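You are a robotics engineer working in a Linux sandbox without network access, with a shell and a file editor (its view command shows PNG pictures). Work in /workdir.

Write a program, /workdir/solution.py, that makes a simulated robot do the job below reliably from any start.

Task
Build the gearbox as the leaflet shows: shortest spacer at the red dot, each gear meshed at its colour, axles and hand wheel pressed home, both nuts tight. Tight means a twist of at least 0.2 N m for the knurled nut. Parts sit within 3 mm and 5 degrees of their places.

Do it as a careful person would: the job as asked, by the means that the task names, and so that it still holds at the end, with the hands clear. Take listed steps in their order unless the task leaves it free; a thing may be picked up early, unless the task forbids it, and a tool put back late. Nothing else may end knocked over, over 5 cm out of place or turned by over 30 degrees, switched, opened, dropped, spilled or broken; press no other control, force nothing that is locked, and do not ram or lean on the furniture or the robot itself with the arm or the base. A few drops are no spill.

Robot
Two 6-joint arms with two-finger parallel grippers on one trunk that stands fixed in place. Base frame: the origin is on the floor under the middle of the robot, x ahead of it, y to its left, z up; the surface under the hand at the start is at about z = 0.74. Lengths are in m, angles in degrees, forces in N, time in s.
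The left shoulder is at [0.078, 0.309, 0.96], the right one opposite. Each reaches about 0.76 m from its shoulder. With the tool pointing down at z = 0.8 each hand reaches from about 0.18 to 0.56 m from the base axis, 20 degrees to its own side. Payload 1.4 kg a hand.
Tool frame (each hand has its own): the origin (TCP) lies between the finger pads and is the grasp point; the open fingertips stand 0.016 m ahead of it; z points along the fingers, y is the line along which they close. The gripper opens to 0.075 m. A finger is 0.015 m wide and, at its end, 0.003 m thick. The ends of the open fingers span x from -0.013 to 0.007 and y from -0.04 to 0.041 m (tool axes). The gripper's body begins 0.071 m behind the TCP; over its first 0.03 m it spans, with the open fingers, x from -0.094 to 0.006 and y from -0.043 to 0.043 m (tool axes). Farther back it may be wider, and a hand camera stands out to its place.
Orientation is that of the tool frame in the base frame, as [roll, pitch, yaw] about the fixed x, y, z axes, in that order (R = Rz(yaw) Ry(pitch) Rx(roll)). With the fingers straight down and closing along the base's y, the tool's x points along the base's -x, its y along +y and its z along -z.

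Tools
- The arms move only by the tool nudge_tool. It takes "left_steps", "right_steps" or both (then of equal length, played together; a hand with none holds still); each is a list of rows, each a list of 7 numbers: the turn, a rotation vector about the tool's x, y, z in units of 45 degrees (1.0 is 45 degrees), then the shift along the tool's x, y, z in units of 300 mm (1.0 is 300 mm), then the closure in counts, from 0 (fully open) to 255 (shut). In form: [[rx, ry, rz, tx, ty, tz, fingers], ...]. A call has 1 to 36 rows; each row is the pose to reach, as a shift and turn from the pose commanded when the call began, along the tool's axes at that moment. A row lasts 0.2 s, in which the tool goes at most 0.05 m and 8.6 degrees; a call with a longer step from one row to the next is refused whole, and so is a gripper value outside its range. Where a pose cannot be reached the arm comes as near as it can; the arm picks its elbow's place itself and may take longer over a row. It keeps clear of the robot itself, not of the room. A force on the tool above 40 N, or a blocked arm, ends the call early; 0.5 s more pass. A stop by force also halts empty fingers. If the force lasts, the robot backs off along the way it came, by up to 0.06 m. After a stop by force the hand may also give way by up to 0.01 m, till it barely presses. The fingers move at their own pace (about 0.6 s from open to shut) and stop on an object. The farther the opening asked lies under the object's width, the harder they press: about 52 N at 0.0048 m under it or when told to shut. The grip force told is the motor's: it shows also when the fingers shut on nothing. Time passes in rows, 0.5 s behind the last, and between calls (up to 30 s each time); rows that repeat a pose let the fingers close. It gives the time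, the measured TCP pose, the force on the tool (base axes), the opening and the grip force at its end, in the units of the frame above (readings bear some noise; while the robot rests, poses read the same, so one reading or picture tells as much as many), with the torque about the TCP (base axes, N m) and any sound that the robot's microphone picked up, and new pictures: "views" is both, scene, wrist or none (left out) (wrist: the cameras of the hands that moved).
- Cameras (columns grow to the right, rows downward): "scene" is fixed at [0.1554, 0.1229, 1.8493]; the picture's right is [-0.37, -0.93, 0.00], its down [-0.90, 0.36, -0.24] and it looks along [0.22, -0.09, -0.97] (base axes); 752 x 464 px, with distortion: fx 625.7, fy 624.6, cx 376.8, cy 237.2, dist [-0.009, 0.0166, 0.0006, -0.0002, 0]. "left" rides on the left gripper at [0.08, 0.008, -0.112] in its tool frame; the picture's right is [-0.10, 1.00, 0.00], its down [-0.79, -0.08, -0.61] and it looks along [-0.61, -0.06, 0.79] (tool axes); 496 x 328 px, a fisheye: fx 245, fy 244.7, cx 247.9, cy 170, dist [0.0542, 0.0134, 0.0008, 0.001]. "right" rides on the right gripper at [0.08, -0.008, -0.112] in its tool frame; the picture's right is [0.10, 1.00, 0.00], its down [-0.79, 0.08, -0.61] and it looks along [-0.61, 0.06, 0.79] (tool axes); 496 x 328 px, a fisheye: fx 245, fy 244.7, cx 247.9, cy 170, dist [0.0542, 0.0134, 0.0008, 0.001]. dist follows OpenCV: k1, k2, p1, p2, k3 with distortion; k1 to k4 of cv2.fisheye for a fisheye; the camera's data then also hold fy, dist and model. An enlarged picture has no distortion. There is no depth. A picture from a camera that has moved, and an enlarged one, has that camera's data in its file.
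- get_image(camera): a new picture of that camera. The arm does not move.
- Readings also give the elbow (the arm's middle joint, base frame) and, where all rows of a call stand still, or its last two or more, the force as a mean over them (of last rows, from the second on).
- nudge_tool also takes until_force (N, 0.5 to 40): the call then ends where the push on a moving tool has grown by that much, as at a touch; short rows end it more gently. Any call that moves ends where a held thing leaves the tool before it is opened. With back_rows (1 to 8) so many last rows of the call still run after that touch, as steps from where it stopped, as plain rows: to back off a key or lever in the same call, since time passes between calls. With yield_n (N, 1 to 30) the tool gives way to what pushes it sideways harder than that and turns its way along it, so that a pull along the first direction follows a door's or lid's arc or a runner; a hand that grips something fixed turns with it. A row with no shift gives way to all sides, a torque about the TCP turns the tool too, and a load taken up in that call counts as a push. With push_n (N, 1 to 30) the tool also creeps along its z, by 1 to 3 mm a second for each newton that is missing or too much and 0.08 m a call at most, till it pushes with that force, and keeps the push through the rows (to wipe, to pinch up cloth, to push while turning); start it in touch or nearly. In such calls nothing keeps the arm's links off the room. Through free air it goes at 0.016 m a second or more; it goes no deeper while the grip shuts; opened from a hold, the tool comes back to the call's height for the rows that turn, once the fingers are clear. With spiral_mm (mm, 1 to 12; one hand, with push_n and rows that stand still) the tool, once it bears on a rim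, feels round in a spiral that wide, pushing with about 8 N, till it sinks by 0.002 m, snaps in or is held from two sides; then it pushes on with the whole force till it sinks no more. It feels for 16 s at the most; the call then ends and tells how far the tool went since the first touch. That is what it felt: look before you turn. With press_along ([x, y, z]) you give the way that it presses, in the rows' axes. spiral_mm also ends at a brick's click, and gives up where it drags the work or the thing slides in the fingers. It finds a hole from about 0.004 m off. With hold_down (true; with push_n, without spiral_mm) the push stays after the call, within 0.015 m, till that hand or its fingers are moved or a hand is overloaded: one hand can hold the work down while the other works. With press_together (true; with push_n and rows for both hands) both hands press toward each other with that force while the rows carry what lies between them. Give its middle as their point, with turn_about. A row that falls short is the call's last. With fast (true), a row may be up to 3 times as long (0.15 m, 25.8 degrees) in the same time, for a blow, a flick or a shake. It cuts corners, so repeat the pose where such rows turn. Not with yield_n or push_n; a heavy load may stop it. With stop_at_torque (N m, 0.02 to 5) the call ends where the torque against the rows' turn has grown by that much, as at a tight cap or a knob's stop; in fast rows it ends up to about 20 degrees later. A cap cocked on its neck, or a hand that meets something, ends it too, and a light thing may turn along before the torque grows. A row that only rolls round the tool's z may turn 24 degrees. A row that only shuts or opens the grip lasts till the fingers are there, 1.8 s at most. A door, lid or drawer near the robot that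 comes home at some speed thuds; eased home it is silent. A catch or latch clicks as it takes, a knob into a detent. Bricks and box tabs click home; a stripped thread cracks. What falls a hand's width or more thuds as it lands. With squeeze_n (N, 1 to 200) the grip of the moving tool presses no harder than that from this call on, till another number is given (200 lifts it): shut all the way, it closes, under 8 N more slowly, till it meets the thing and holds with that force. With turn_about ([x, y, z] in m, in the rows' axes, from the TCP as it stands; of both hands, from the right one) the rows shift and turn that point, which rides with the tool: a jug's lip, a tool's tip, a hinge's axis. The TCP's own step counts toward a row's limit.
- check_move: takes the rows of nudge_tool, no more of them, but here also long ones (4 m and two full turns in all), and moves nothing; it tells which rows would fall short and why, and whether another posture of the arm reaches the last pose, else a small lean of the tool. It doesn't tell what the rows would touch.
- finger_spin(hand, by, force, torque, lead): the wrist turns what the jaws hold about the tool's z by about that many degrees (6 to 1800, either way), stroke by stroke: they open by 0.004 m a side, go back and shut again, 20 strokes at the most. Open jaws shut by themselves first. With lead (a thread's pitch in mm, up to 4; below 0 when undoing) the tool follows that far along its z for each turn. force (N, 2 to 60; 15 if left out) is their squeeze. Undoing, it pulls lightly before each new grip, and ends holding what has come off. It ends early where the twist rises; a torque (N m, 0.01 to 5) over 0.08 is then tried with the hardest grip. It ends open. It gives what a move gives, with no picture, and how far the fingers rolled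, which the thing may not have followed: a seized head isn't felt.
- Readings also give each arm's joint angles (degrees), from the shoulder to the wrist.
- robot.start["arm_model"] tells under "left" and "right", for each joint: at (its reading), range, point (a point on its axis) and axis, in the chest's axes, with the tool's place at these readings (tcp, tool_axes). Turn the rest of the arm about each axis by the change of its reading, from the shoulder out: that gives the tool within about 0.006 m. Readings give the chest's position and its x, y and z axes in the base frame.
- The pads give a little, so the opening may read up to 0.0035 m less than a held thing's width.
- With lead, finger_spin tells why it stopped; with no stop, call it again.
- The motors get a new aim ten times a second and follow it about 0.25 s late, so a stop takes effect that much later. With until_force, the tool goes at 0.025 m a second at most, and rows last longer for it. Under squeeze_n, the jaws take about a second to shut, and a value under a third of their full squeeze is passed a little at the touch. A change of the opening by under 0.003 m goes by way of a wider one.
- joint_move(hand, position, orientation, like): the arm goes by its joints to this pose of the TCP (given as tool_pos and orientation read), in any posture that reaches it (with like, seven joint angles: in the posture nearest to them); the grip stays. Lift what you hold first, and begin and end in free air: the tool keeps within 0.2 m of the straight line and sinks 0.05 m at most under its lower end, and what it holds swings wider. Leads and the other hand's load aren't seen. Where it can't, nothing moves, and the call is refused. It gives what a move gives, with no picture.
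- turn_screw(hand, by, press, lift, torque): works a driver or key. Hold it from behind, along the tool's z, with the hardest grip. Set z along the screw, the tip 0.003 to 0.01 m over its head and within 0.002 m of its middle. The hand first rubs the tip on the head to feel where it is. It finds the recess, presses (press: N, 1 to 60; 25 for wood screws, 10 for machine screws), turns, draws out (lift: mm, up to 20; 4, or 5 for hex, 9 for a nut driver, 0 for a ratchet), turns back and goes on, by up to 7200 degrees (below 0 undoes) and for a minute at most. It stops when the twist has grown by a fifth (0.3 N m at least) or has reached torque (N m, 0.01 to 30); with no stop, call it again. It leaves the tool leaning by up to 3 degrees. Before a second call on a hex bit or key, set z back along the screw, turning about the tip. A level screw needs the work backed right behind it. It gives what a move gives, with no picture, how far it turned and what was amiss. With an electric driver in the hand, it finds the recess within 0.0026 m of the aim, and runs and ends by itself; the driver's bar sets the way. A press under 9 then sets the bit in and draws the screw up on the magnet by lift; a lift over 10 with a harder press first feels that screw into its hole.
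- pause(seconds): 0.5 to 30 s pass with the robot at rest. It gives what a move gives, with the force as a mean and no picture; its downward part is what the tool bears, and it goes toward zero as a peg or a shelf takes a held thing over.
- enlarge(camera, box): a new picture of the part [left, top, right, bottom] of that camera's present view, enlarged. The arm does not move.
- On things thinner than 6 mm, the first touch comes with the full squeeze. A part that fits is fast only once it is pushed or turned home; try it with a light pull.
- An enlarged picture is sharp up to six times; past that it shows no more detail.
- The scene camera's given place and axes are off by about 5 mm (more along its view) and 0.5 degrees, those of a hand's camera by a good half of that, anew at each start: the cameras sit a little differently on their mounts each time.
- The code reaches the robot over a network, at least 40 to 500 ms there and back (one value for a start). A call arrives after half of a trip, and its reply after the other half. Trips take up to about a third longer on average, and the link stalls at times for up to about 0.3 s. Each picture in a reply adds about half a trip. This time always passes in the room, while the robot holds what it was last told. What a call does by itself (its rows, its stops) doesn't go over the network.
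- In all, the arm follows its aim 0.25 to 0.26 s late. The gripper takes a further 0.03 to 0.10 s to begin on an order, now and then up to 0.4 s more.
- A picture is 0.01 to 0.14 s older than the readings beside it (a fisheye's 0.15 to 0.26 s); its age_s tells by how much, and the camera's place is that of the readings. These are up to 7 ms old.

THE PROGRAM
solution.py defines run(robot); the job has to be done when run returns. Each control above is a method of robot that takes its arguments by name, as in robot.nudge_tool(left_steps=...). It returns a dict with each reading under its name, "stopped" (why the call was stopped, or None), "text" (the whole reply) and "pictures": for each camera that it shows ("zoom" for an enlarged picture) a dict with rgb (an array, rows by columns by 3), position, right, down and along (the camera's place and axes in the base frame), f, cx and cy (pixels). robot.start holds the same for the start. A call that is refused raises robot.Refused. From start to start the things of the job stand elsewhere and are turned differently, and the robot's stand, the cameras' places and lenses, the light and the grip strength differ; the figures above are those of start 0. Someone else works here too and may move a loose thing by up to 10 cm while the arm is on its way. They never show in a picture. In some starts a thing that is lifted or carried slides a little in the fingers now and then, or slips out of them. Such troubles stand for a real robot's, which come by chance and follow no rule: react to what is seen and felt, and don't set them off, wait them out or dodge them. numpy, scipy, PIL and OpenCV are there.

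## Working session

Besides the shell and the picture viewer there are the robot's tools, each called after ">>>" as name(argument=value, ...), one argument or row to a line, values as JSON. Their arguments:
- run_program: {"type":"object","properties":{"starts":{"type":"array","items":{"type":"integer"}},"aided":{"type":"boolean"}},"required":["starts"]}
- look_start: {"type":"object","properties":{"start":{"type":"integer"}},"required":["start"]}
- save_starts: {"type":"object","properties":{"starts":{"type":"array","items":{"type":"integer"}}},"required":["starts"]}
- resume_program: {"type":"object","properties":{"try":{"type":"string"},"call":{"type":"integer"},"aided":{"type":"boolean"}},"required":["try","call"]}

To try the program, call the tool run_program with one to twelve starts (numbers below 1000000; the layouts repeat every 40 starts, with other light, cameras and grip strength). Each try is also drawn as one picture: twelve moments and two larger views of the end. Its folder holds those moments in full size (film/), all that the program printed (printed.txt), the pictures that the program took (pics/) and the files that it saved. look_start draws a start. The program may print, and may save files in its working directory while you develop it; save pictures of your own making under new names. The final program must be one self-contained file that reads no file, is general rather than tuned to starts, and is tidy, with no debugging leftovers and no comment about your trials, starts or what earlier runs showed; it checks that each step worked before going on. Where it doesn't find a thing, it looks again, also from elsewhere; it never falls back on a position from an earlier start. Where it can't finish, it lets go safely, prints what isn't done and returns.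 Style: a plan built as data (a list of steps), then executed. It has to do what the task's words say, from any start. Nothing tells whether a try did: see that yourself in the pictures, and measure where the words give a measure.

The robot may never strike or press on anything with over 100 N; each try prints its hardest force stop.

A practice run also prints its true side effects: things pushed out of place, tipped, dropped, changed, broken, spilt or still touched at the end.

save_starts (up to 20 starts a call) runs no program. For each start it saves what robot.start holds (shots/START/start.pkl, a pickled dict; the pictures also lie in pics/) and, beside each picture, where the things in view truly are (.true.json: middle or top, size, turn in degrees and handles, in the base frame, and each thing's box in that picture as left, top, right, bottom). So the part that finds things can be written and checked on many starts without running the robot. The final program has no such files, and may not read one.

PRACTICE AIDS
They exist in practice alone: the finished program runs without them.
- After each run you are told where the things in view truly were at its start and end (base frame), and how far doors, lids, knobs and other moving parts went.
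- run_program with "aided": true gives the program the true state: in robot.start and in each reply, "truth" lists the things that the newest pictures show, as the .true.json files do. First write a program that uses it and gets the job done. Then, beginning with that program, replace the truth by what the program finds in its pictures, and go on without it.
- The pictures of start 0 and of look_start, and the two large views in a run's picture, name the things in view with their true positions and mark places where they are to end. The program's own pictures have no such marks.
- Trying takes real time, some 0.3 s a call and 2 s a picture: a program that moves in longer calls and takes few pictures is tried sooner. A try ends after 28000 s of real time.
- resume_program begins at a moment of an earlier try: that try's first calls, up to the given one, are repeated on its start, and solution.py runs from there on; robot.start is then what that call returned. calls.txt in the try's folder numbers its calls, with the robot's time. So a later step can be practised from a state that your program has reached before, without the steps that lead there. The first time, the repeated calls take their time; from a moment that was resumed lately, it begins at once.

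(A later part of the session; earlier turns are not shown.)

```bash
cd /workdir; cat src/70_room.py src/72_stray.py src/75_hands.py
```

```text
# ---------------------------------------------------------------- keeping clear

FINGER_SKIN = np.vstack([solid.skin(step) for solid, step in zip(FINGERS[1], (2.5, 4, 5, 6))])
BODY_SKIN = np.vstack([solid.skin(6) for solid in HAND_BODY + [CAMERA_STALK]])
MOTOR_SKIN = WRIST_MOTOR.skin(20)
LIMB_RADIUS = 42.0
MARGINS = (1, 2, 4, 7, 12)


def hand_skin(tool, *widths):
    fingers = [(FINGER_SKIN + (0, width / 2, 0)) * (1, side, 1) for width in widths for side in (-1, 1)]
    return carry(tool, np.vstack(fingers + [BODY_SKIN]))


def arm_skin(hand, tool):
    links = pose(hand.foot) @ twist(hand.error[16:]) @ link_poses(hand.angles_for(tool), np.zeros(3))
    points = [carry(links[3], MOTOR_SKIN)]
    for i in (1, 2):
        line = carry(links[i], np.linspace(JOINT_POINTS[i], JOINT_POINTS[i + 1], 24))
        points += [line + LIMB_RADIUS * (np.sin(a) * links[i][:3, 1] - np.cos(a) * UP)
                   for a in span(1.2, 0.3)]
    return np.vstack(points)


class Relief:
    """How high things stand on each square millimetre of the bench, widened by each margin."""

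    CORNER, SIZE = np.array([140, -700]), np.array([760, 1450])

    def __init__(self, solids, least=TABLE):
        heights = np.zeros(self.SIZE, np.float32)
        for corners in sorted((carry(at, solid.corners) for at, solid in solids),
                              key=lambda corners: corners[:, 2].max()):
            cv2.fillConvexPoly(heights, cv2.convexHull(self.cells(corners)[:, ::-1]),
                               corners[:, 2].max())
        self.heights = np.zeros((*self.SIZE, len(MARGINS)), np.float32)
        for i, margin in enumerate(MARGINS):
            disc = cv2.getStructuringElement(cv2.MORPH_ELLIPSE, (2 * margin + 1,) * 2)
            self.heights[..., i] = cv2.dilate(np.maximum(heights, least), disc)

    def cells(self, points):
        return np.clip(np.round(points[:, :2] - self.CORNER), 0, self.SIZE - 1).astype(np.int32)

    def margin(self, points, low=None):
        """The widest margin by which the points stay clear, or 0. Points near the height `low`
        need it only to the sides."""
        share = 1 if low is None else ramp(points[:, 2:], low + 8, low + 40)
        clear = points[:, 2:] - share * np.array(MARGINS) > self.heights[tuple(self.cells(points).T)]
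        return max(clear.all(0) * MARGINS)


def travel(hand, goal, bench, **options):
    """Lifts the hand over all that is loose, swings it over to the goal, and lowers it there."""
    relief, start = Relief(bench.solids(hand.holds), TABLE + PLATE + STUD_TOP), hand.tool
    width = max(hand.width, options.get("opening", 0))
    load = np.zeros((0, 3)) if hand.holds is None else carry(
        hand.grip, np.vstack([solid.skin(4) for solid in hand.holds.shape.solids]))
    for height in np.arange(min(start[2, 3], goal[2, 3]), 1060, 8):
        ends = [in_reach(hand, raised(end, max(0, height - end[2, 3]))) for end in (start, goal)]
        path = [ends[0]] + joint_path(hand, *ends)
        if all(relief.margin(np.vstack([hand_skin(tool, width), arm_skin(hand, tool),
                                        carry(tool, load)])) == MARGINS[-1] for tool in path):
            if hand.move(*path, goal, **options):
                raise Trouble("the arm met something on its way")
            return hand.take_aim()
    raise Trouble("there is no free way for the arm")


def in_reach(hand, tool):
    """The pose, with the tool leant outward by as much as the arm needs to reach it."""
    for lean in np.arange(0, 30, 2) * DEG:
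        leant = turned(tool, lean * np.cross(radial(hand.bearing(tool[:3, 3])), UP), tool[:3, 3])
        if hand.room(leant) > 1.5 * DEG:
            return leant
    return tool


# ---------------------------------------------------------------- choosing a grip

PAD = np.array([-1.0, 0.0, 9.0])        # the point of the tool that a held part's axis runs through
GAP = 4.5                               # between a part and each open finger
LEANS = np.arange(0, 66, 5) * DEG
ALL_YAWS = np.arange(0, 360, 10) * DEG
DETOUR = 3.0                            # the cost of setting a part down on its way
MARGIN_COST = dict(zip((0,) + MARGINS, (np.inf, 6, 2.5, 0.8, 0.25, 0)))


def holding_pose(kind, at, yaw, lean):
    """Where the tool holds an upright part."""
    turn = tool_turn(yaw, lean)
    below = -((FINGERS[1][0].corners - PAD) @ turn[2]).min()
    return pose(at[:3, 3] + (kind.tips + below) * UP - turn @ PAD, turn)


def pose_cost(hand, kind, tool, rise, relief, gap=GAP):
    room = min(hand.room(tool), hand.room(raised(tool, rise)))
    if room < 3 * DEG:
        return np.inf
    skin = np.vstack([hand_skin(tool, kind.width, kind.width + 2 * gap), arm_skin(hand, tool)])
    return MARGIN_COST[relief.margin(skin, skin[:, 2].min())] + ramp(room, 15 * DEG, 0) \
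        + 0.1 * hand.angles_for(tool)[5] ** 2


def grip_yaws(part, at):
    """The ways the tool may face to hold the part at this pose."""
    if part.shape is BRIDGE:
        return yaw_of(at) + np.array([0, np.pi])
    if PINION_TEETH in getattr(part.shape, "teeth", ()):
        return yaw_of(at) + np.arange(15, 360, 30) * DEG
    return ALL_YAWS


def best_hold(hand, part, at, yaws, lean, rise, relief, gap=GAP):
    """The cost and the yaw of the best way to hold the part at this pose and lift it by `rise`."""
    return min((pose_cost(hand, part.kind, holding_pose(part.kind, at, yaw, lean), rise, relief, gap),
                yaw) for yaw in yaws)


# How a part is carried: the tool's lean and its yaws at both ends, how far over its end place the
# part is let go, and how much higher than usual it is held.
Route = namedtuple("Route", "cost hand part lean pick_yaw place_yaw drop high")
NO_ROUTE = Route(np.inf, *[None] * 7)


def cheapest(routes):
    return min(routes, key=lambda route: route.cost, default=NO_ROUTE)


def pick_routes(hands, part, at, relief, highs=(0,)):
    """The ways to take up the part at this pose."""
    liked, yaws = 20 * DEG * (part.shape is AXLE), grip_yaws(part, at)
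    for hand, lean, high, some in itertools.product(hands, LEANS, highs,
                                                    yaws[:, None] if part.shape is BRIDGE else [yaws]):
        cost, yaw = best_hold(hand, part, raised(at, high), some, lean, 30, relief)
        if cost < np.inf:
            yield Route(cost + abs(lean - liked) / (25 * DEG) + (high > 0), hand, part, lean, yaw,
                        None, 0, high)


def place_route(route, at, rise, relief, drops=(0,)):
    """The route, completed by the best way to lower its part to this pose from `rise` over it."""
    part, yaws, routes = route.part, ALL_YAWS, []
    if part.shape is BRIDGE:
        yaws = [yaw_of(at) + np.pi * round((route.pick_yaw - yaw_of(part.rest)) / np.pi)]
    for drop in drops:
        cost, yaw = best_hold(route.hand, part, raised(at, drop + route.high), yaws, route.lean,
                              rise - drop, relief, 2.5)
        routes.append(route._replace(cost=route.cost + cost + drop / 12, place_yaw=yaw, drop=drop))
    return cheapest(routes)


def mount_route(route, step, bench, relief):
    """Where the fingers find no room, a plain tube may be let slide down the rest of its rod."""
    is_tube = step.action == "slide" and isinstance(route.part.shape, Round)
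    return place_route(route, bench.base @ upright(step.x, 0, step.level),
                       step.entry + 10 - step.level, relief, (0, 8, 16, 24, 32) if is_tube else (0,))


def plan_route(hands, part, step, bench):
    """The cost and the route of the best way to the part's seat. Where no one grip serves well at
    both ends, the route leads to a free spot of the bench first, which is given as well."""
    relief = Relief(bench.solids(part))

    def onward(at):
        return cheapest(mount_route(route, step, bench, relief)
                        for route in pick_routes(hands, part, at, relief))
    direct = onward(part.pose)
    plans = [(direct.cost, direct, None)]
    if direct.cost > DETOUR + 2 and part.shape not in (AXLE, BRIDGE):
        top = part.shape.height - part.kind.tips - 5
        picks = sorted(pick_routes(hands, part, part.pose, relief, (0, top)), key=lambda r: r.cost)[:4]
        for spot in bench.free_spots(part)[:12]:
            first = cheapest(place_route(route, spot, 30, relief) for route in picks)
            if first.cost < np.inf and len(plans) < 4:
                plans.append((first.cost + DETOUR + onward(spot).cost, first, spot))
    return min(plans, key=lambda plan: plan[0])


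# ---------------------------------------------------------------- finding a fallen part

LAYER_STEP = 6.0
LAYERS = TRAY + LAYER_STEP * np.arange(18)


def stray_key(colours, paint):
    """How much each place of a map looks like a thing of this paint, up to 1."""
    if paint in PAINTS:
        return paint_key(colours, paint)
    change = np.log((colours + 10) / (cv2.medianBlur(colours.clip(0, 255).astype(np.uint8), 15) + 10.0))
    if paint == "black":
        return ramp(change.mean(2), -0.2, -0.8)
    return ramp(norm(change), 0.1, 0.5) * ramp(np.ptp(colours, axis=2) / (colours.max(2) + 10), 0.45, 0.3)


def stances(shape):
    """Turns in which a fallen part may have come to rest."""
    step = min(7 / norm(shape.corners - shape.middle).max(), 15 * DEG)
    if shape is BRIDGE:
        return [rot(yaw * UP) @ rot((0, pitch, 0)) for yaw in span(np.pi, step) for pitch in span(0.12, 0.06)]
    tilts = np.array([60, 70, 80, 90] if shape.is_long else [10, 20, 30, 45, 90, 160, 179.9]) * DEG
    return [np.eye(3)] + [rot(tilt * radial(toward)) for tilt in tilts
                          for toward in np.arange(0, 2 * np.pi, step / np.sin(tilt))]


def stray_guesses(maps, shape, relief, count=40):
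    """Poses in which the shape covers most of what shows of its paint in the maps of all layers."""
    volume = np.dstack([stray_key(colours, shape.paint) for colours in maps]).astype(np.float32)
    taken = relief.heights[..., 2][tuple(relief.cells(grid(MAP_X, MAP_Y)).T)]
    volume *= LAYERS >= taken.reshape(*volume.shape[:2], 1)
    cells = np.array(np.unravel_index(np.argsort(-cv2.blur(volume, (3, 3)), None)[:6000], volume.shape)).T
    cell = np.array([MAP_STEP, MAP_STEP, LAYER_STEP])
    core = np.vstack([solid.skin(3) for solid in shape.solids]) - shape.middle
    core = core[np.random.default_rng(0).permutation(len(core))[:80]] * (0.9 if shape is BRIDGE else (0.7, 0.7, 0.9))
    found = []
    for turn in stances(shape):
        inside = cells[:, None] + np.round(core @ turn.T / cell).astype(int)
        cover = (volume[tuple(np.clip(inside, 0, np.array(volume.shape) - 1).T)] * (inside[..., 2].T >= -1)).mean(0)
        middle = cells[cover.argmax()] * cell + (MAP_X[0], MAP_Y[0], LAYERS[0])
        found.append((cover.max(), pose(middle - turn @ shape.middle, turn)))
    return sorted(found, key=lambda each: -each[0])[:count]


def find_stray(pictures, maps, shape, solids):
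    """Fits of a part that may lie anywhere and in any way; the best first."""
    cue, found, fits = shape.cues[0], [], []
    for _, at in stray_guesses(maps, shape, Relief(solids)):
        near = [(place, solid) for place, solid in solids
                if norm((carry(place, solid.corners.mean(0)) - at[:3, 3])[:2]) < 150]
        views = nearest_views(pictures, carry(at, shape.corners[::5]), near)
        at, score = best_shift(views, cue, at, grid(*[span(5, 2.5)] * 2, span(9, 3)), 2.5, near)
        found.append((score, at, views, near))
    for score, at, views, near in sorted(found, key=lambda each: -each[0])[:6]:
        best = fit(views, cue, at, (4, 4, 4, 0.1, 0.1, 0.1 * (shape is BRIDGE)), (4, 3, 2, 1.5), near)
        fits.append((score, best.support, best_shift(views, cue, best.pose, square(0, 1), 1.5, near)[1], best.pose, at))
    return fits


# ---------------------------------------------------------------- measuring from near by

LEVEL = np.eye(3)[:2]


def refine(picture, shape, at, start, spread, solids):
    for reaches in ((1.2, 0.8), (0.5, 0.35, 0.35)):
        if isinstance(shape, Gear):
            start = shape.phased(picture, start, solids)
            at = at @ upright(0, 0, 0, yaw_of(inv(at) @ start))
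        found = fit([picture], shape, at, spread, reaches, solids, start, trust=0.2)
        start = found.pose
    return found


def locate(picture, shape, at, ways, spread, solids):
    """Fits a shape that may lie off this pose by as much as each of the vectors, either way."""
    step = max(0.5, norm(ways).max() / 25)
    shifts = grid(*[span(reach, step) for reach in norm(ways)]) @ unit(np.array(ways))
    slack = 3 if isinstance(shape, Gear) else step + 0.1
    scores = shift_scores([picture], shape, at, shifts, slack, solids) \
        - 0.005 * norm(shifts / spread[:3]) ** 2
    fits = []
    for good_enough in [0.88] * 2 + [0.6] * 6:
        shift = shifts[scores.argmax()]
        scores[norm(shifts - shift) < 2] = -1
        fits.append(refine(picture, shape, at, pose(shift) @ at, spread, solids))
        if best_fit(fits).support > good_enough:
            break
    return best_fit(fits)


def viewpoint(hand, tool, points, bench):
    """A pose near this one from which the points and enough of the base plate's edges show."""
    solids, edges = bench.solids(hand.holds, *BASE.solids), BASE.fixed_edges
    sights = np.vstack([points, carry(bench.base, edges.points)])
    kinds = np.array([abs(edges.outward[:, 0]), edges.outward[:, 1], -edges.outward[:, 1]]) > 0.7
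    best = (-np.inf, tool)
    for side, ahead in sorted(itertools.product(span(80, 10), (0, -25, 25)), key=norm):
        place = pose(side * tool[:3, 1] + ahead * np.cross(tool[:3, 1], UP)) @ tool
        if hand.room(place) < 2 * DEG:
            continue
        camera = place @ hand.mount
        pixels = lens_pixels(hand.lens, carry(inv(camera), sights))
        load = [(place @ hand.grip, solid) for solid in hand.holds.shape.solids] if hand.holds else []
        seen = ((pixels > (60, 25)) & (pixels < (436, 300))).all(1) & ~hidden(
            camera[:3, 3], sights, solids + load + hand_solids(place, hand.width))
        merit = 2 * seen[:len(points)].mean() + np.minimum((kinds & seen[len(points):]).sum(1), 16).mean() / 16
        if merit > best[0] + 0.05:
            best = merit, place
        if merit == 3:
            break
    return best[1]


def see_base(hand, bench):
    """Finds the base plate within some millimetres of where it was seen last."""
    picture, solids = hand.look(carry(bench.base, BASE_FACE)), bench.solids(*BASE.solids)
    level = upright(*bench.base[:2, 3], TABLE + PLATE, yaw_of(bench.base))

    def fit_from(start):
        return best_fit(fit([picture], shape, level, (5, 5, 1, 0.3 * DEG, 0.3 * DEG, 3 * DEG),
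                            (4, 2.5, 1.5, 0.8, 0.5), solids, start) for shape in BASE_LOOKS)
    found, shifts = fit_from(level), square(15, 1.5)
    if found.support < 0.8:
        starts = [best_shift([picture], BASE, level @ upright(0, 0, 0, yaw), shifts, 2, solids)[0]
                  for yaw in span(4.5, 1.5) * DEG]
        found = best_fit([found] + [each for each in map(fit_from, starts) if each.support > 0.85])
    if found.support < 0.5:
        raise Trouble("the base plate is not where it was")
    bench.move_base(found.pose)


def follow_base(hand, bench):
    """Corrects the base plate's place by what little shows of it, after a short move of the arm."""
    picture, solids = hand.look(carry(bench.base, BASE_FACE)), bench.solids(*BASE.solids)
    found = best_fit(fit([picture], shape, bench.base, (1.2, 1.2, 0.5) + (0.1 * DEG,) * 3,
                         (2.5, 1.5, 0.8, 0.5), solids) for shape in BASE_LOOKS)
    if found.support > 0.7:
        bench.move_base(found.pose)


def see_loose(hand, part, bench, reach):
    """Finds a part that stands on the bench within `reach` of where it was seen last."""
    picture = hand.look(carry(part.pose, part.shape.corners), 6 + 1.5 * reach)
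    spread = (reach, reach, 1, 0.004, 0.004, 0.1 * (part.shape is BRIDGE))
    found = best_fit(locate(picture, part.shape, upright(*part.pose[:2, 3], part.rest[2, 3], yaw),
                            np.diag([reach, reach, 2]), spread, bench.solids(part))
                     for yaw in yaw_of(part.pose) + np.pi * np.arange(1 + (part.shape is BRIDGE)))
    if found.support < 0.4:
        raise Trouble(f"the {part.name} is not where it was")
    part.pose = found.pose


def see_grip(hand, bench):
    """Finds how the part sits in the fingers."""
    part = hand.holds
    picture = hand.look(carry(hand.tool @ hand.grip, part.shape.corners), 16)
    spread = (2, 2, 3, 0.02, 0.02, 0.02 * (part.shape is BRIDGE))
    fits = []
    for tilt in np.array([0, -3, 3, -6, 6, -10, 10]) * DEG:
        at = turned(part.pose, tilt * picture.tool[:3, 1], carry(picture.tool, PAD))
        fits.append(locate(picture, part.shape, at, [12 * UP, 2 * picture.tool[:3, 1]], spread,
                           bench.solids(part)))
        if fits[-1].support > 0.75:
            break
    found = best_fit(fits)
    if found.support < 0.4:
        raise Trouble(f"the {part.name} has slid in the fingers")
    hand.grip, part.pose = inv(picture.tool) @ found.pose, found.pose


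def see_rod_top(hand, rod, part, bench):
    """How far the rod in which a mounted part ends stands off its place, as far as that shows."""
    top = rod.height * UP
    at = part.pose @ pose(part.shape.height * UP - top)
    picture = hand.look(carry(at, top + square(rod.radius, rod.radius)))
    found = locate(picture, rod, at, 3 * LEVEL, (1.5, 1.5, 0.4, 0.01, 0.01, 0), bench.solids(part))
    return (carry(found.pose, top) - carry(at, top)) * (1, 1, 0) * (found.support > 0.55)


def see_seated(hand, step, bench):
    """Finds how high over its seat a mounted part stands, and how it is turned."""
    part, fits = bench.mounted(step), []
    top = part.shape.corners[::3] * (0.6, 0.6, 0) + (part.shape.height + 1) * UP
    for turn in np.array([0, 30, -60]) * DEG:
        near = raised(turned(hand.tool, turn * UP, hand.tool[:3, 3]), 25 * (turn > 0))
        near = in_reach(hand, near)
        if turn and hand.room(near) <= 0:
            continue
        hand.move(viewpoint(hand, near, carry(part.pose, top), bench))
        see_base(hand, bench)
        picture = hand.look(carry(part.pose, part.shape.corners), 20)
        fits.append(locate(picture, part.shape, part.pose, [14 * UP, 2 * picture.tool[:3, 1]],
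                           (1, 1, 9, 0.015, 0.015, 0), bench.solids(part)))
        if fits[-1].support > 0.55:
            break
    found = best_fit(fits)
    if found.support < 0.4:
        if found.support < 0.2:
            part.seat = None
        raise Trouble(f"the {part.name} is not to be seen at its seat")
    seat = inv(bench.base) @ found.pose
    bench.seat(part, upright(step.x, 0, seat[2, 3], yaw_of(seat)))
    return seat[2, 3] - step.level
```

```bash
cd /workdir; cat src/80_mount.py src/85_screw.py src/90_job.py
```

```text
# ---------------------------------------------------------------- picking and mounting

def grips(hand, part):
    """Whether the shut fingers stand as far apart as this part keeps them; their pads give a little."""
    return abs(hand.width + 1.5 - part.kind.width) < 3


def check_hold(hand):
    if not grips(hand, hand.holds):
        raise Trouble(f"the {hand.holds.name} is not in the fingers")


def take(route, bench):
    hand, part = route.hand, route.part
    hand.fingers(0)
    hand.holds, hand.grip = part, inv(hand.tool) @ part.pose
    hand.grip[1, 3] = 0
    check_hold(hand)


def hold(route, at, yaw):
    """Where the tool holds the route's part at this pose, facing as nearly as may be toward `yaw`."""
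    yaws = grip_yaws(route.part, at)
    return holding_pose(route.part.kind, raised(at, route.high), yaws[np.abs(wrap(yaws - yaw)).argmin()],
                        route.lean)


def pick(route, bench):
    hand, part, kind = route.hand, route.part, route.part.kind

    def tool(height=0.0):
        return raised(hold(route, part.pose, route.pick_yaw), height)

    over = part.shape.height - kind.tips - route.high
    travel(hand, tool(over + 20), bench, opening=kind.width + 20)
    see_loose(hand, part, bench, 14)
    hand.move(tool(over + 5), tool(), step=4, opening=kind.width + 2 * GAP)
    for allowed in (2.2, 2.2, 2.5, 3, 3.5):
        see_loose(hand, part, bench, 4)
        miss = tool()[:3, 3] - hand.tool[:3, 3]
        if norm(miss) < allowed:
            break
        hand.send([pose(0.7 * miss) @ hand.aim])
    else:
        raise Trouble(f"the fingers do not get round the {part.name}")
    part.rest = upright(*part.pose[:2, 3], part.rest[2, 3], yaw_of(part.pose))
    take(route, bench)
    hand.move(tool(30), step=5)
    check_hold(hand)


def set_down(route, at, yaw, bench):
    """Stands the part in the hand on the bench or on a tray."""
    hand, part, kind = route.hand, route.part, route.part.kind

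    def tool(height):
        turn = yaw_of(tool_turn(yaw, route.lean) @ hand.grip[:3, :3])
        return upright(*at[:2, 3], at[2, 3] + height, turn) @ inv(hand.grip)

    travel(hand, tool(30), bench)
    check_hold(hand)
    see_grip(hand, bench)
    hand.move(tool(-2), step=2)
    part.pose = part.rest = tool(0) @ hand.grip
    hand.fingers(kind.width + 2 * GAP)
    hand.holds = None
    hand.move(tool(part.shape.height - kind.tips + 8), step=4)


def draw_near(hand, part, bench):
    """Hooks the shut fingers over a low part that stands too far out for a grip, and pulls it in."""
    bearing, relief = hand.bearing(part.pose[:3, 3]), Relief(bench.solids(part))
    out = radial(bearing)

    def path(turn):
        rim = part.pose[:3, 3] + part.shape.height * UP + part.kind.width / 2 * out
        return [pose(rim + beyond * out + over * UP - turn @ (-3, 0, FINGERTIP), turn) for beyond, over
                in ((-10, 15), (6, 6), (6, 0), (2, -6), (-12, -6), (-28, -6), (-22, 4), (-22, 20))]

    def leeway(turn):
        return min(min(hand.room(tool) / DEG, relief.margin(hand_skin(tool, 0))) for tool in path(turn))

    turn = max((tool_turn(bearing, lean) @ rot(side * np.pi / 2 * UP)
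                for lean in np.arange(20, 60) * DEG for side in (-1, 1)), key=leeway)
    if leeway(turn) <= 0 or part.shape.height > part.kind.width:
        raise Trouble(f"no hand gets at the {part.name}")
    travel(hand, path(turn)[0], bench, opening=part.kind.width + 20)
    see_loose(hand, part, bench, 14)
    hand.fingers(0)
    hand.move(*path(turn), step=3)
    part.pose = pose(-38 * out) @ part.pose


# Where a part is aimed in one attempt after the other: at its seat as seen, then round about it.
# The first number counts away from the arm's foot.
ASIDES = [(0, 0), (0, 0), (-1.3, 0), (0, 0), (-0.4, 1.2), (-0.4, -1.2), (1.2, 0), (0, 0), (-2.3, 0),
          (-1.2, 2), (-1.2, -2), (1.2, 2), (1.2, -2), (2.3, 0)]
WRIST = (-44, 0, -220)          # the point of the tool from which a blocked arm pushes


class Mounting:
    """Brings the part in a hand to its seat. Heights are counted from the seat."""

    def __init__(self, route, step, bench):
        self.route, self.step, self.bench = route, step, bench
        self.hand, self.part = route.hand, route.part
        self.entry = step.entry - step.level
        self.bores = grid(STUD_X if self.part.shape is BRIDGE else (0,), (0,), (0,))
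        self.lag = np.zeros(3)          # how far a sinking tool stays beside its commanded place
        self.twist_lag = 0.0
        self.sway = np.zeros(3)         # how far the rod's top stands off its place
        self.aside = np.zeros(3)        # how far beside the seat the part is aimed
        self.turn = 0.0                 # the same for the teeth of a gear
        self.hand.heard = ""

    @property
    def seat(self):
        """The pose that the part is to end in, turned as the hand will bring it."""
        step, base = self.step, self.bench.base
        held = tool_turn(self.route.place_yaw, self.route.lean) @ self.hand.grip[:3, :3]
        yaw = yaw_of(held) - yaw_of(base)
        if self.part.shape is BRIDGE:
            yaw = 0
        elif step.action == "mesh":
            driver = yaw_of(self.bench.mounted(PLAN[PLAN.index(step) - 1]).seat)
            meshed = self.turn - (PINION_TEETH.count * driver + np.pi) / WHEEL_TEETH.count
            yaw += wrap(meshed - yaw, 2 * np.pi / WHEEL_TEETH.count)
        return pose(self.sway) @ base @ upright(step.x, 0, step.level, yaw)

    @property
    def offset(self):
        """The part's pose as seen from its seat."""
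        return inv(self.seat) @ self.hand.tool @ self.hand.grip

    @property
    def height(self):
        """Under load the arm bends, so that it is read deeper than it is."""
        return carry(self.offset, self.bores)[:, 2].max() + 0.15 * max(self.hand.force[2], 0)

    @property
    def astray(self):
        return norm((carry(self.offset, self.bores) - self.bores)[:, :2]).max() > 4

    @property
    def slant(self):
        """Where a leant hand slips to when its part is held up; drawn back, it pushes straight."""
        return self.hand.tool[:3, :3] @ unit(self.hand.grip[:3, 3] - WRIST) * (1, 1, 0)

    def tool_at(self, height):
        part = pose(self.aside - self.lag) @ self.seat @ upright(0, 0, height, -self.twist_lag)
        return part @ inv(self.hand.grip)

    def go(self, height, step=2.0, back=0.0):
        self.hand.move(pose(-back * self.slant) @ self.tool_at(height), step=step)
        check_hold(self.hand)

    def see_sway(self):
        """Axles and the orange gear's hub have some play; the bridge also has the firm studs to meet."""
        step, bench = self.step, self.bench
        if step.entry == AXLE_TOP:
            axle = bench.mounted(step._replace(part="axle"))
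            return see_rod_top(self.hand, AXLE, axle, bench)
        if self.part.shape in (HAND_WHEEL, BRIDGE):
            gear = bench.mounted(step._replace(part="orange gear", x=AXLE_X[3]))
            return see_rod_top(self.hand, HUB_ROD, gear, bench) / len(self.bores)
        return np.zeros(3)

    def approach(self):
        """Carries the part over its seat, by way of a place from which the seat shows."""
        hand, bench, step = self.hand, self.bench, self.step
        height = (STUD_TOP + 14 if step.entry else 14) - step.level
        marks = np.vstack([bore + 6 * radial(np.arange(6)) for bore in self.bores])
        marks = carry(bench.base, marks + (step.x, 0, step.entry + 1))
        if step.entry:
            travel(hand, viewpoint(hand, self.tool_at(height), marks, bench), bench)
        elif norm(self.offset[:2, 3]) > 10:
            travel(hand, in_reach(hand, self.tool_at(height + STUD_TOP)), bench)
            see_base(hand, bench)
            self.go(height, step=15)
        check_hold(hand)
        see_grip(hand, bench)
        see_base(hand, bench)
        self.sway = self.see_sway()
        self.go(height, step=8)
        hand.take_aim()

    def hover(self, height):
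        self.go(self.entry + height, back=0.8)
        miss = self.seat[:3, :3] @ self.offset[:3, 3] - self.aside + 0.8 * self.slant
        self.lag += 0.5 * miss * (1, 1, 0)
        self.twist_lag += 0.5 * yaw_of(self.offset)

    def enter(self):
        """Lowers the part onto its rod or into its hole, and tells whether it went on."""
        self.hover(8)
        follow_base(self.hand, self.bench)
        self.hover(4)
        for depth, back in ((7, 0),) if self.part.shape is BRIDGE else ((5, 2), (10, 8)):
            self.go(self.entry - depth, back=back)
            if self.height < self.entry - 3:
                return "snap" in self.hand.heard or not self.astray
        return False

    def sink(self, to):
        """Lowers the part along its rod; where it catches, it is lifted and turned a little."""
        for _ in range(16):
            goal = max(self.height - 16, to - 1)
            self.go(goal, step=3)
            if self.height < to + 4.5:
                return True
            if self.height > goal + 5:
                self.go(min(self.height + 6, self.entry - 1), step=3)
                self.turn += 2 * np.pi / WHEEL_TEETH.count * 0.38
                self.go(self.height)
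        return False

    def press(self):
        """Presses ever harder until the part snaps in, and once more to bring it right home."""
        hand = self.hand
        for beyond in (8, 11, 14, 17, 19):
            snapped = "snap" in hand.heard
            self.go(-beyond)
            if snapped or hand.force[2] > 30:
                break
        return "snap" in hand.heard or self.height < 3

    def bring_home(self):
        if self.step.action == "press":
            return self.press()
        return self.sink(THREAD if self.step.action == "screw" else self.route.drop)

    def let_go(self):
        hand, part, step = self.hand, self.part, self.step
        height = self.height
        self.go(height, step=5)
        top = max(STUD_TOP - step.level, height + part.shape.height)
        away = self.tool_at(top - part.kind.tips + 12)
        seat = inv(self.bench.base) @ pose(-self.sway) @ self.seat
        self.bench.seat(part, raised(seat, THREAD * (step.action == "screw")))
        hand.fingers(part.kind.width + 5)
        hand.holds = None
        hand.move(away, step=8)
        hand.take_aim()

    def run(self):
        for aside in ASIDES:
            self.aside = rot(self.hand.bearing(self.seat[:3, 3]) * UP) @ (*aside, 0)
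            self.approach()
            if self.enter() and self.bring_home():
                return self.let_go()
            self.go(self.entry + 14, step=4)
        raise Trouble(f"the {self.part.name} does not go on")


# ---------------------------------------------------------------- running a nut down

TWIST = 0.35                    # N m, well over what counts as tight


def widest_stroke(hands, nut, seat, bench):
    """The hand, its lean and the yaws with which one grip turns the nut farthest clockwise."""
    relief, options = Relief(bench.solids(nut)), []
    for hand, lean in itertools.product(hands, LEANS):
        def free(yaw):
            return pose_cost(hand, nut.kind, holding_pose(nut.kind, seat, yaw, lean), 18, relief) < 2.2
        for is_free, yaws in itertools.groupby(hand.bearing(seat[:3, 3]) - span(80, 8) * DEG, free):
            yaws = np.array(list(yaws))
            if is_free:
                options.append((np.ptp(yaws) - abs(lean - 15 * DEG), hand, lean, yaws))
    if not options:
        raise Trouble("no hand can turn the nut")
    return max(options, key=lambda option: option[0])[1:]


class Screwing:
    """Turns a nut that stands on its stud, stroke by stroke, until it is tight."""

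    def __init__(self, hands, step, bench):
        self.step, self.bench, self.nut = step, bench, bench.mounted(step)
        self.hand, self.lean, self.yaws = widest_stroke(
            hands, self.nut, bench.base @ upright(step.x, 0, step.level), bench)
        self.middle = self.yaws.mean()
        self.opening = self.nut.kind.width + 14

    def hold(self, yaw, height=0.0):
        return holding_pose(self.nut.kind, raised(self.nut.pose, height), yaw, self.lean)

    @property
    def yaw(self):
        return self.middle + yaw_of(self.hand.tool @ inv(self.hold(self.middle)))

    def turn_to(self, yaw, height=0.0, **options):
        yaws = np.linspace(self.yaw, yaw, 2 + int(abs(yaw - self.yaw) / (6.5 * DEG)))[1:]
        return self.hand.move(*(self.hold(each, height) for each in yaws), **options)

    def follow_nut(self):
        """Corrects the place of the base plate, which may creep, by where the nut is seen."""
        nut, bench = self.nut, self.bench
        found = locate(self.hand.look(carry(nut.pose, NUT.corners), 14), NUT, nut.pose,
                       np.diag([5, 5, 2]), (4, 4, 1, 0.01, 0.01, 0), bench.solids(nut))
        if found.support > 0.5:
            bench.move_base(pose((found.pose - nut.pose)[:3, 3] * (1, 1, 0)) @ bench.base)

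    def stroke(self):
        """Gives how far the nut was turned, and whether its twist stopped the hand."""
        hand, nut = self.hand, self.nut
        self.turn_to(self.yaws[0])
        hand.take_aim()
        hand.fingers(0)
        gripped, first = grips(hand, nut), self.yaw
        stopped = gripped and self.turn_to(self.yaws[-1], -1, stop_at_torque=TWIST)
        angle = first - self.yaw
        hand.fingers(self.opening)
        if not gripped:
            raise Trouble("the nut is not in the fingers")
        self.bench.seat(nut, raised(nut.seat, max(-angle / (2 * np.pi), self.step.level - nut.seat[2, 3])))
        return angle, bool(stopped) and "torque" in stopped

    def run(self):
        hand, bench = self.hand, self.bench
        travel(hand, self.hold(self.middle, 22), bench, opening=self.opening)
        self.follow_nut()
        hand.move(self.hold(self.middle, 18), self.hold(self.middle), step=4)
        self.follow_nut()
        total, stops = 0.0, 0
        for number in range(1, 100):
            angle, stopped = self.stroke()
            total, stops = total + angle, (stops + 1) * stopped
            tight = stops > 1 and angle < 20 * DEG
            if tight or total > 2 * np.pi * (THREAD + 2):
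                break
            if number % 5 == 0:
                self.turn_to(self.middle)
                self.follow_nut()
        self.turn_to(self.middle)
        hand.move(self.hold(self.middle, 26), step=8)
        if not tight:
            raise Trouble("the nut does not come tight")


# ---------------------------------------------------------------- the job

class Job:
    def __init__(self, robot):
        self.hands = [Hand(robot, "left"), Hand(robot, "right")]
        self.hand = None                # the hand that is out over the bench
        self.route = None               # how the part in it was taken
        self.bench = None
        self.looks = 0

    def get_ready(self):
        """Calibrates both arms and finds everything on the bench."""
        calibration, pictures = Calibration(self.hands), []
        for hand in self.hands:
            swing(hand, home(hand))
        for hand in self.hands:
            pictures += calibrate(hand, calibration)
            measured = 0
            for picture in survey(hand):
                pictures.append(picture)
                measured += measured < 2 and measure_fingers(hand, calibration)
        calibration.weed()
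        for picture in pictures:
            picture.place()
        self.bench = Bench(calibration.base)
        self.bench.take_stock(pictures, ())

    def use(self, hand):
        """Sends the hand that is out back home, unless it is the one that is wanted."""
        if self.hand not in (None, hand):
            travel(self.hand, home(self.hand), self.bench)
        self.hand = hand

    def look_again(self):
        """Surveys the whole bench anew, each time from other places."""
        self.use(None)
        self.looks += 1
        aside = (0, -25, 20)[self.looks % 3]
        pictures = [picture for hand in self.hands for picture in survey(hand, aside)]
        self.bench.find_base(pictures)
        self.bench.take_stock(pictures, [hand.holds for hand in self.hands])

    def fetch(self, step):
        """Gets a part for this step into a hand that can bring it to its seat."""
        bench = self.bench
        parts = [part for part in bench.parts if part.name == step.part and part.seat is None]
        if not parts:
            raise Trouble(f"no {step.part} is to be seen")
        for _ in range(5):
            cost, route, spot = min((plan_route(self.hands, part, step, bench) for part in parts),
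                                    key=lambda plan: plan[0])
            if cost == np.inf:
                self.use(min(self.hands, key=lambda hand: norm(hand.foot - parts[0].pose[:3, 3])))
                draw_near(self.hand, parts[0], bench)
                continue
            self.use(route.hand)
            self.route = route
            pick(route, bench)
            if spot is None:
                return
            set_down(route, spot, route.place_yaw, bench)
        raise Trouble(f"no hand can bring the {step.part} to its seat")

    def mount(self, step):
        if not any(hand.holds for hand in self.hands):
            self.fetch(step)
        route, bench = self.route, self.bench
        self.use(route.hand)
        route = mount_route(route, step, bench, Relief(bench.solids(route.part)))
        if route.cost == np.inf:
            self.put_back()
            raise Trouble(f"the {step.part} cannot be brought to its seat as it is held")
        Mounting(route, step, bench).run()

    def put_back(self):
        self.use(self.route.hand)
        set_down(self.route, self.route.part.rest, self.route.pick_yaw, self.bench)

    def reseat(self, step):
        """Takes hold of a mounted part that stands too high, and brings it down."""
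        bench, part = self.bench, self.bench.mounted(step)
        route = cheapest(pick_routes(self.hands, part, part.pose, Relief(bench.solids(part))))
        if route.cost == np.inf:
            raise Trouble(f"no hand gets at the {part.name}")
        self.use(route.hand)
        self.route = route = route._replace(place_yaw=route.pick_yaw)
        travel(route.hand, raised(hold(route, part.pose, route.pick_yaw), 30), bench,
               opening=part.kind.width + 2 * GAP)
        see_base(route.hand, bench)
        route.hand.move(hold(route, part.pose, route.pick_yaw), step=4)
        take(route, bench)
        mounting = Mounting(route, step, bench)
        mounting.bring_home()
        mounting.let_go()

    def screw(self, step):
        screwing = Screwing(self.hands, step, self.bench)
        self.use(screwing.hand)
        screwing.run()

    def is_home(self, step):
        """Looks whether the step's part has gone all the way down."""
        if self.hand is None:
            hand, place = self.route.hand, carry(self.bench.base, (step.x, 0, STUD_TOP + 35))
            self.use(hand)
            travel(hand, in_reach(hand, pose(place, tool_turn(hand.bearing(place), 15 * DEG))),
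                   self.bench, opening=FULL_OPEN)
        return see_seated(self.hand, step, self.bench) < 2.8

    def attempt(self, step):
        if not self.bench.mounted(step):
            self.mount(step)
        part, remedies = self.bench.mounted(step), [self.reseat] * 2
        if step.action == "screw":
            self.is_home(step)
            self.screw(step)
            remedies = [self.screw]
        while not self.is_home(step):
            if not remedies:
                raise Trouble(f"the {step.part} stands too high")
            remedies.pop()(step)
        self.bench.seat(part, upright(step.x, 0, step.level, yaw_of(part.seat)))

    def free_hand(self):
        """After a mishap, opens fingers that have lost their part."""
        hand = self.hand
        if hand and hand.holds and not grips(hand, hand.holds):
            hand.holds = None
            hand.fingers(hand.width + 2 * GAP)

    def carry_out(self, step):
        for left in range(4, -1, -1):
            try:
                return self.attempt(step)
            except Trouble as trouble:
                self.free_hand()
                if not left:
                    raise
                print(f"Looking again, since {trouble}.")
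                self.look_again()

    def leave(self):
        """Puts back what is still held, and takes the hands clear."""
        try:
            if any(hand.holds for hand in self.hands):
                self.put_back()
            self.use(None)
        except Trouble as trouble:
            print(f"The hands are not clear, since {trouble}.")


def run(robot):
    job, left = Job(robot), list(PLAN)
    try:
        job.get_ready()
        while left:
            job.carry_out(left[0])
            left.pop(0)
    except (Trouble, robot.Refused) as trouble:
        print(f"Stopped, since {trouble}. Not done:", ", ".join(step.part for step in left))
    else:
        print("The gearbox is built.")
    job.leave()
```

```bash
cd /workdir; cat dev/dc.py dev/t_stray.py dev/slip.py dev/x_full.py dev/dbg.py dev/rec.py; ls runs/029_start18 | head -40; ls state | head -100
```

```text
from ck import *
import glob,viz
def drop_cases(pat='*'):
    for f in sorted(glob.glob(f'/workdir/state/drop_030_start{pat}.pkl')):
        n,pics,cases,T=pickle.load(open(f,'rb')); d=f.split('drop_')[1].rsplit('_',1)[0]; job=restore(d,f's{n}'); P=[]
        for hn,data,w in pics:
            h=next(h for h in job.hands if h.name==hn); h.read=camera_pose(data)@inv(h.read_mount); h.width=1000*w; P.append(Picture(data,h))
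        yield d[-2:]+'_%d'%n,job,P,cases,T
import sys,time; sys.path.insert(0,'/workdir/dev')
from dc import *
NM={'12 mm spacer':'shortest spacer','24 mm spacer':'short spacer','36 mm spacer':'long spacer','48 mm spacer':'longest spacer'}
for name,job,P,cases,T in drop_cases(sys.argv[2] if len(sys.argv)>2 else '*'):
    for nm,at,_ in cases:
        if sys.argv[1] not in nm: continue
        maps=np.load(f'/workdir/state/maps_{name}.npy').astype(np.float32); sh=KINDS[nm].shape; t0=time.time()
        fits=find_stray(P,maps,sh,job.bench.solids()); s0,sup,sc,p,_=max(fits,key=lambda f:f[1]+f[2]); c=carry(p,sh.middle)
        C=[t for t in T if NM.get(nm,nm.replace(' gear',' gearbox gear')) in t['name']]; t=min(C,key=lambda t:norm(1000*np.array(t['centre'])-c),default=None)
        print(name,nm[:5],'%.2f %.2f %.2f'%(s0,sup,sc),'tilt %.0f'%(tilt_of(p)/DEG),*((t['tilt'],(c-1000*np.array(t['centre'])).round()) if t else (c.round(),)),'%.0fs'%(time.time()-t0),flush=True)
class Slipper(Recorder):
    """dev only: opens the fingers in mid-carry, and answers as the robot does at a slip"""
    armed=False
    def nudge_tool(s,**k):
        go=Recorder.__getattr__(s,'nudge_tool'); key=next(a for a in k if a.endswith('_steps')); rows=np.array(k[key])
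        if not s.armed or len(rows)<8: return go(**k)
        s.armed=False; n=s.rng.integers(2,max(3,len(rows)-4)); rows=rows[:n+3]; rows[n:,6]=60
        go(**{key:rows.tolist()}); r=dict(go(**{key:[[0,0,0,0,0,0,255]]})); r['stopped']='the held thing left the tool'
        print('  SLIP',s.n,n,len(k[key]),F(1000*np.array(r[key[:-5]+'tool_pos']))); return r
def slipper(robot):
    r=Slipper(robot); r.rng=np.random.default_rng(int(robot.start['pictures']['scene']['rgb'].sum())); return r
_run=run
def run(robot):
    robot=Recorder(robot)
    try: _run(robot)
    except Exception: print(traceback.format_exc())
    robot.get_image(camera='scene'); print('END',robot.n,round(time.time()-_t0))
import sys; sys.path.insert(0,'/workdir/dev')
import viz, builtins, traceback
from PIL import Image as _I
_n=[0]; _log=open('log.txt','w')
def print(*a): builtins.print(*a,file=_log,flush=True)
def SN(shape): return next((k for k,v in KINDS.items() if v.shape is shape),None) or next((k for k,v in globals().items() if v is shape),'?')
def show(p,shape,f,solids):
    im=viz.overlay(globals(),p,[(shape,f.pose,solids)],25,gain=1.4); im=cv2.resize(im,(500,500),interpolation=cv2.INTER_AREA)
    cv2.putText(im,f'{_n[0]} c{p.hand.robot.n} {f.support:.2f}',(3,22),0,.8,(255,0,255),2); _I.fromarray(im).save(f'v{_n[0]:03d}.jpg',quality=88); _n[0]+=1
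def P6(m): t=untwist(m); return np.r_[t[:3],t[3:]/DEG]
def F(v): return '['+' '.join('%.1f'%x for x in np.ravel(v))+']'
_loc=open('locate.pkl','wb'); _locate=locate
def locate(p,shape,at,ways,spread,solids):
    f=_locate(p,shape,at,ways,spread,solids); who=sys._getframe(1).f_code.co_name.replace('<genexpr>','see_loose')
    near=[(a,s.corners) for a,s in solids if norm(a[:2,3]-at[:2,3])<200]
    pickle.dump((_n[0],who,p.hand.robot.n,p.hand.name,p.hand.error,p.hand.white,p.read,p.width,SN(shape),at,ways,spread,near,f.pose,f.support),_loc); _loc.flush()
    print(f'   v{_n[0]} {who} {SN(shape)} {f.support:.2f}',F(f.pose[:3,3]-at[:3,3]),F(rotvec(f.pose@inv(at))/DEG)); show(p,shape,f,solids); return f
_fit=fit; _last=[]
def fit(pictures,shape,at,spread,reaches,solids=(),*a,**k):
    f=_fit(pictures,shape,at,spread,reaches,solids,*a,**k)
    if shape in BASE_LOOKS: _last.append((f,pictures[0],shape,at,spread,solids))
    return f
def _logged(fn,who):
    def g(hand,bench):
        _last.clear()
        try: fn(hand,bench)
        finally:
            f,p,shape,at,spread,solids=max(_last,key=lambda l:l[0].support); near=[(a,s.corners) for a,s in solids if norm(a[:2,3]-at[:2,3])<200]
            pickle.dump((_n[0],who,p.hand.robot.n,p.hand.name,p.hand.error,p.hand.white,p.read,p.width,'BASE',at,None,spread,near,f.pose,f.support),_loc)
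            print(f'   v{_n[0]} {who} {f.support:.2f}',F(f.pose[:3,3]-at[:3,3]),F(rotvec(f.pose@inv(at))/DEG),len(_last)); show(p,shape,f,solids)
    return g
see_base=_logged(see_base,'base'); follow_base=_logged(follow_base,'follow_base')
def TR(robot,name,near):
    c=[t for t in robot.truth or [] if name in t['name']]
    if not c: return None
    t=min(c,key=lambda t:norm(1000*np.array(t['centre'][:2])-near[:2,3])); return 'T'+str([round(1000*v) for v in t['centre'][:2]+t['foot_top_z']]+[t['tilt'],t['yaw']])
def extra(r): return [l for l in r['text'].split('\n') if not l.startswith(('left_','right_','chest','time','left j','right j'))]
NM={'12 mm spacer':'shortest spacer','24 mm spacer':'short spacer','36 mm spacer':'long spacer','48 mm spacer':'longest spacer'}
def TP(robot,part): return TR(robot,NM.get(part.name,part.name.replace(' gear',' gearbox gear')),part.pose)
def OFF(s): return F(rot(-s.hand.bearing(s.seat[:3,3])*UP)@s.seat[:3,:3]@s.offset[:3,3])+(F(rotvec(s.offset)/DEG) if s.part.shape is BRIDGE else '')
_go=Mounting.go
def go(s,*h,**k):
    try: _go(s,*h,**k)
    finally: print(f'  c{s.hand.robot.n} go',F(h),'off',OFF(s),'F',F(s.hand.force),s.hand.reply['stopped'] or '',*extra(s.hand.reply))
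Mounting.go=go

def _consts():
    G=globals(); d={k:v for k,v in G.items() if isinstance(v,(type,Shape)) and not k.startswith('_')}
    for k,v in KINDS.items(): d['K'+k]=v; d['S'+k]=v.shape
    return d
def checkpoint(job,robot,i):
    ids={id(v):k for k,v in _consts().items()}; ids[id(robot)]='robot'
    class P(pickle.Pickler):
        def persistent_id(s,o): return ids.get(id(o))
    with open(f'ck{i}.pkl','wb') as f: P(f).dump((job,robot.n))
def restore(d,i,robot):
    C=_consts(); C['robot']=robot
    class U(pickle.Unpickler):
        def persistent_load(s,k): return C[k]
    job,robot.n=U(open(f'/workdir/runs/{d}/ck{i}.pkl','rb')).load(); return job
_tt=Screwing.turn_to
def tt(s,*a,**k):
    r=_tt(s,*a,**k); h=s.hand
    if 'stop_at_torque' in k: print(f'  c{h.robot.n} stroke {h.name} %.0f yaw %.0f'%(s.lean/DEG,(s.yaw-s.middle)/DEG),'w %.1f'%h.width,'off',F(h.tool[:3,3]-s.hold(s.yaw)[:3,3]),'F',F(h.force),'M',h.reply[h.name+'_moment'][2],*[e[:50] for e in extra(h.reply)])
    return r
Screwing.turn_to=tt
_pick=pick
def pick(r,b):
    print(f' c{r.hand.robot.n} pick',r.part.name,F(r.part.pose[:2,3]),r.hand.name,'cost %.1f lean %.0f yaws %.0f %.0f drop %d high %d'%(r.cost,r.lean/DEG,r.pick_yaw/DEG,r.place_yaw/DEG,r.drop,r.high)); _pick(r,b); print('  width %.1f'%r.hand.width)
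_carry_out=Job.carry_out
def carry_out(job,step):
    robot=job.hands[0].robot; i=PLAN.index(step); checkpoint(job,robot,i)
    print(f'== step {i} call {robot.n} t {max(h.reply["time"] for h in job.hands)} real {time.time()-_t0:.0f}',step.part)
    _carry_out(job,step); print(' RESULT',TP(robot,job.bench.mounted(step)),'base',TR(robot,'base',job.bench.base))
Job.carry_out=carry_out; _t0=time.time()
_enter=Mounting.enter
def enter(s):
    r=_enter(s); print('  TAP',r,'aside',F(s.aside[:2]),'sway',F(s.sway[:2]),'h %.1f'%(s.height-s.entry)); return r
Mounting.enter=enter
_weed=Calibration.weed
def weed(s):
    print('weed',F([norm(m.miss(s.state)) for m in s.measurements])); _weed(s)
Calibration.weed=weed
import pickle, time
class Recorder:
    def __init__(s,robot):
        s.robot=robot; s.start=robot.start; s.Refused=robot.Refused; s.f=open('calls.pkl','wb'); s.n=0; s.truth=robot.start.get('truth')
        pickle.dump(robot.start,s.f)
    def __getattr__(s,name):
        def call(**k):
            s.n+=1
            try: r=getattr(s.robot,name)(**k)
            except s.Refused as e:
                pickle.dump((name,k,str(e)),s.f); s.f.flush(); raise
            pickle.dump((name,k,r),s.f); s.f.flush(); s.truth=r.get('truth',s.truth); return r
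        return call
calls.pkl
calls.txt
ck0.pkl
ck1.pkl
ck10.pkl
ck11.pkl
ck12.pkl
ck13.pkl
ck2.pkl
ck3.pkl
ck4.pkl
ck5.pkl
ck6.pkl
ck7.pkl
ck8.pkl
ck9.pkl
film
film.png
locate.pkl
log.txt
pics
printed.txt
solution.py
v000.jpg
v001.jpg
v002.jpg
v003.jpg
v004.jpg
v005.jpg
v006.jpg
v007.jpg
v008.jpg
v009.jpg
v010.jpg
v011.jpg
v012.jpg
v013.jpg
v014.jpg
v015.jpg
v016.jpg
0.pkl
1.pkl
10.pkl
2.pkl
3.pkl
4.pkl
5.pkl
6.pkl
7.pkl
9.pkl
b0.pkl
b1.pkl
b10.pkl
b2.pkl
b3.pkl
b4.pkl
b5.pkl
b6.pkl
b7.pkl
b9.pkl
cases_026_start0.pkl
cases_026_start1.pkl
cases_026_start10.pkl
cases_026_start11.pkl
cases_026_start2.pkl
cases_026_start3.pkl
cases_026_start4.pkl
cases_026_start5.pkl
cases_026_start6.pkl
cases_026_start7.pkl
cases_026_start8.pkl
cases_026_start9.pkl
cases_B026_start0.pkl
cases_B026_start1.pkl
cases_B026_start10.pkl
cases_B026_start11.pkl
cases_B026_start2.pkl
cases_B026_start4.pkl
cases_B026_start5.pkl
cases_B026_start7.pkl
drop_030_start40_354.pkl
drop_030_start40_433.pkl
drop_030_start41_312.pkl
drop_030_start41_386.pkl
drop_030_start42_363.pkl
drop_030_start42_450.pkl
drop_030_start45_383.pkl
drop_030_start45_479.pkl
drop_030_start46_326.pkl
drop_030_start46_413.pkl
drop_030_start48_355.pkl
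drop_030_start48_436.pkl
drop_030_start49_362.pkl
drop_030_start49_443.pkl
drop_030_start52_368.pkl
drop_030_start52_449.pkl
drop_030_start54_345.pkl
drop_030_start54_422.pkl
drop_030_start56_338.pkl
drop_030_start56_421.pkl
ga_026_start1.pkl
ga_026_start4.pkl
gb_026_start1.pkl
gb_026_start10.pkl
gb_026_start2.pkl
gb_026_start4.pkl
gb_026_start6.pkl
gc_026_start10.pkl
gc_026_start6.pkl
looks_026_start0.pkl
looks_026_start1.pkl
looks_026_start10.pkl
looks_026_start11.pkl
looks_026_start2.pkl
looks_026_start4.pkl
looks_026_start5.pkl
looks_026_start7.pkl
maps_40_354.npy
maps_40_433.npy
maps_41_312.npy
maps_41_386.npy
maps_42_363.npy
maps_42_450.npy
maps_45_383.npy
maps_45_479.npy
maps_46_326.npy
maps_46_413.npy
maps_48_355.npy
maps_48_436.npy
maps_49_362.npy
maps_49_443.npy
maps_52_368.npy
maps_52_449.npy
maps_54_345.npy
maps_54_422.npy
maps_56_338.npy
maps_56_421.npy
src026
src027
src029
```

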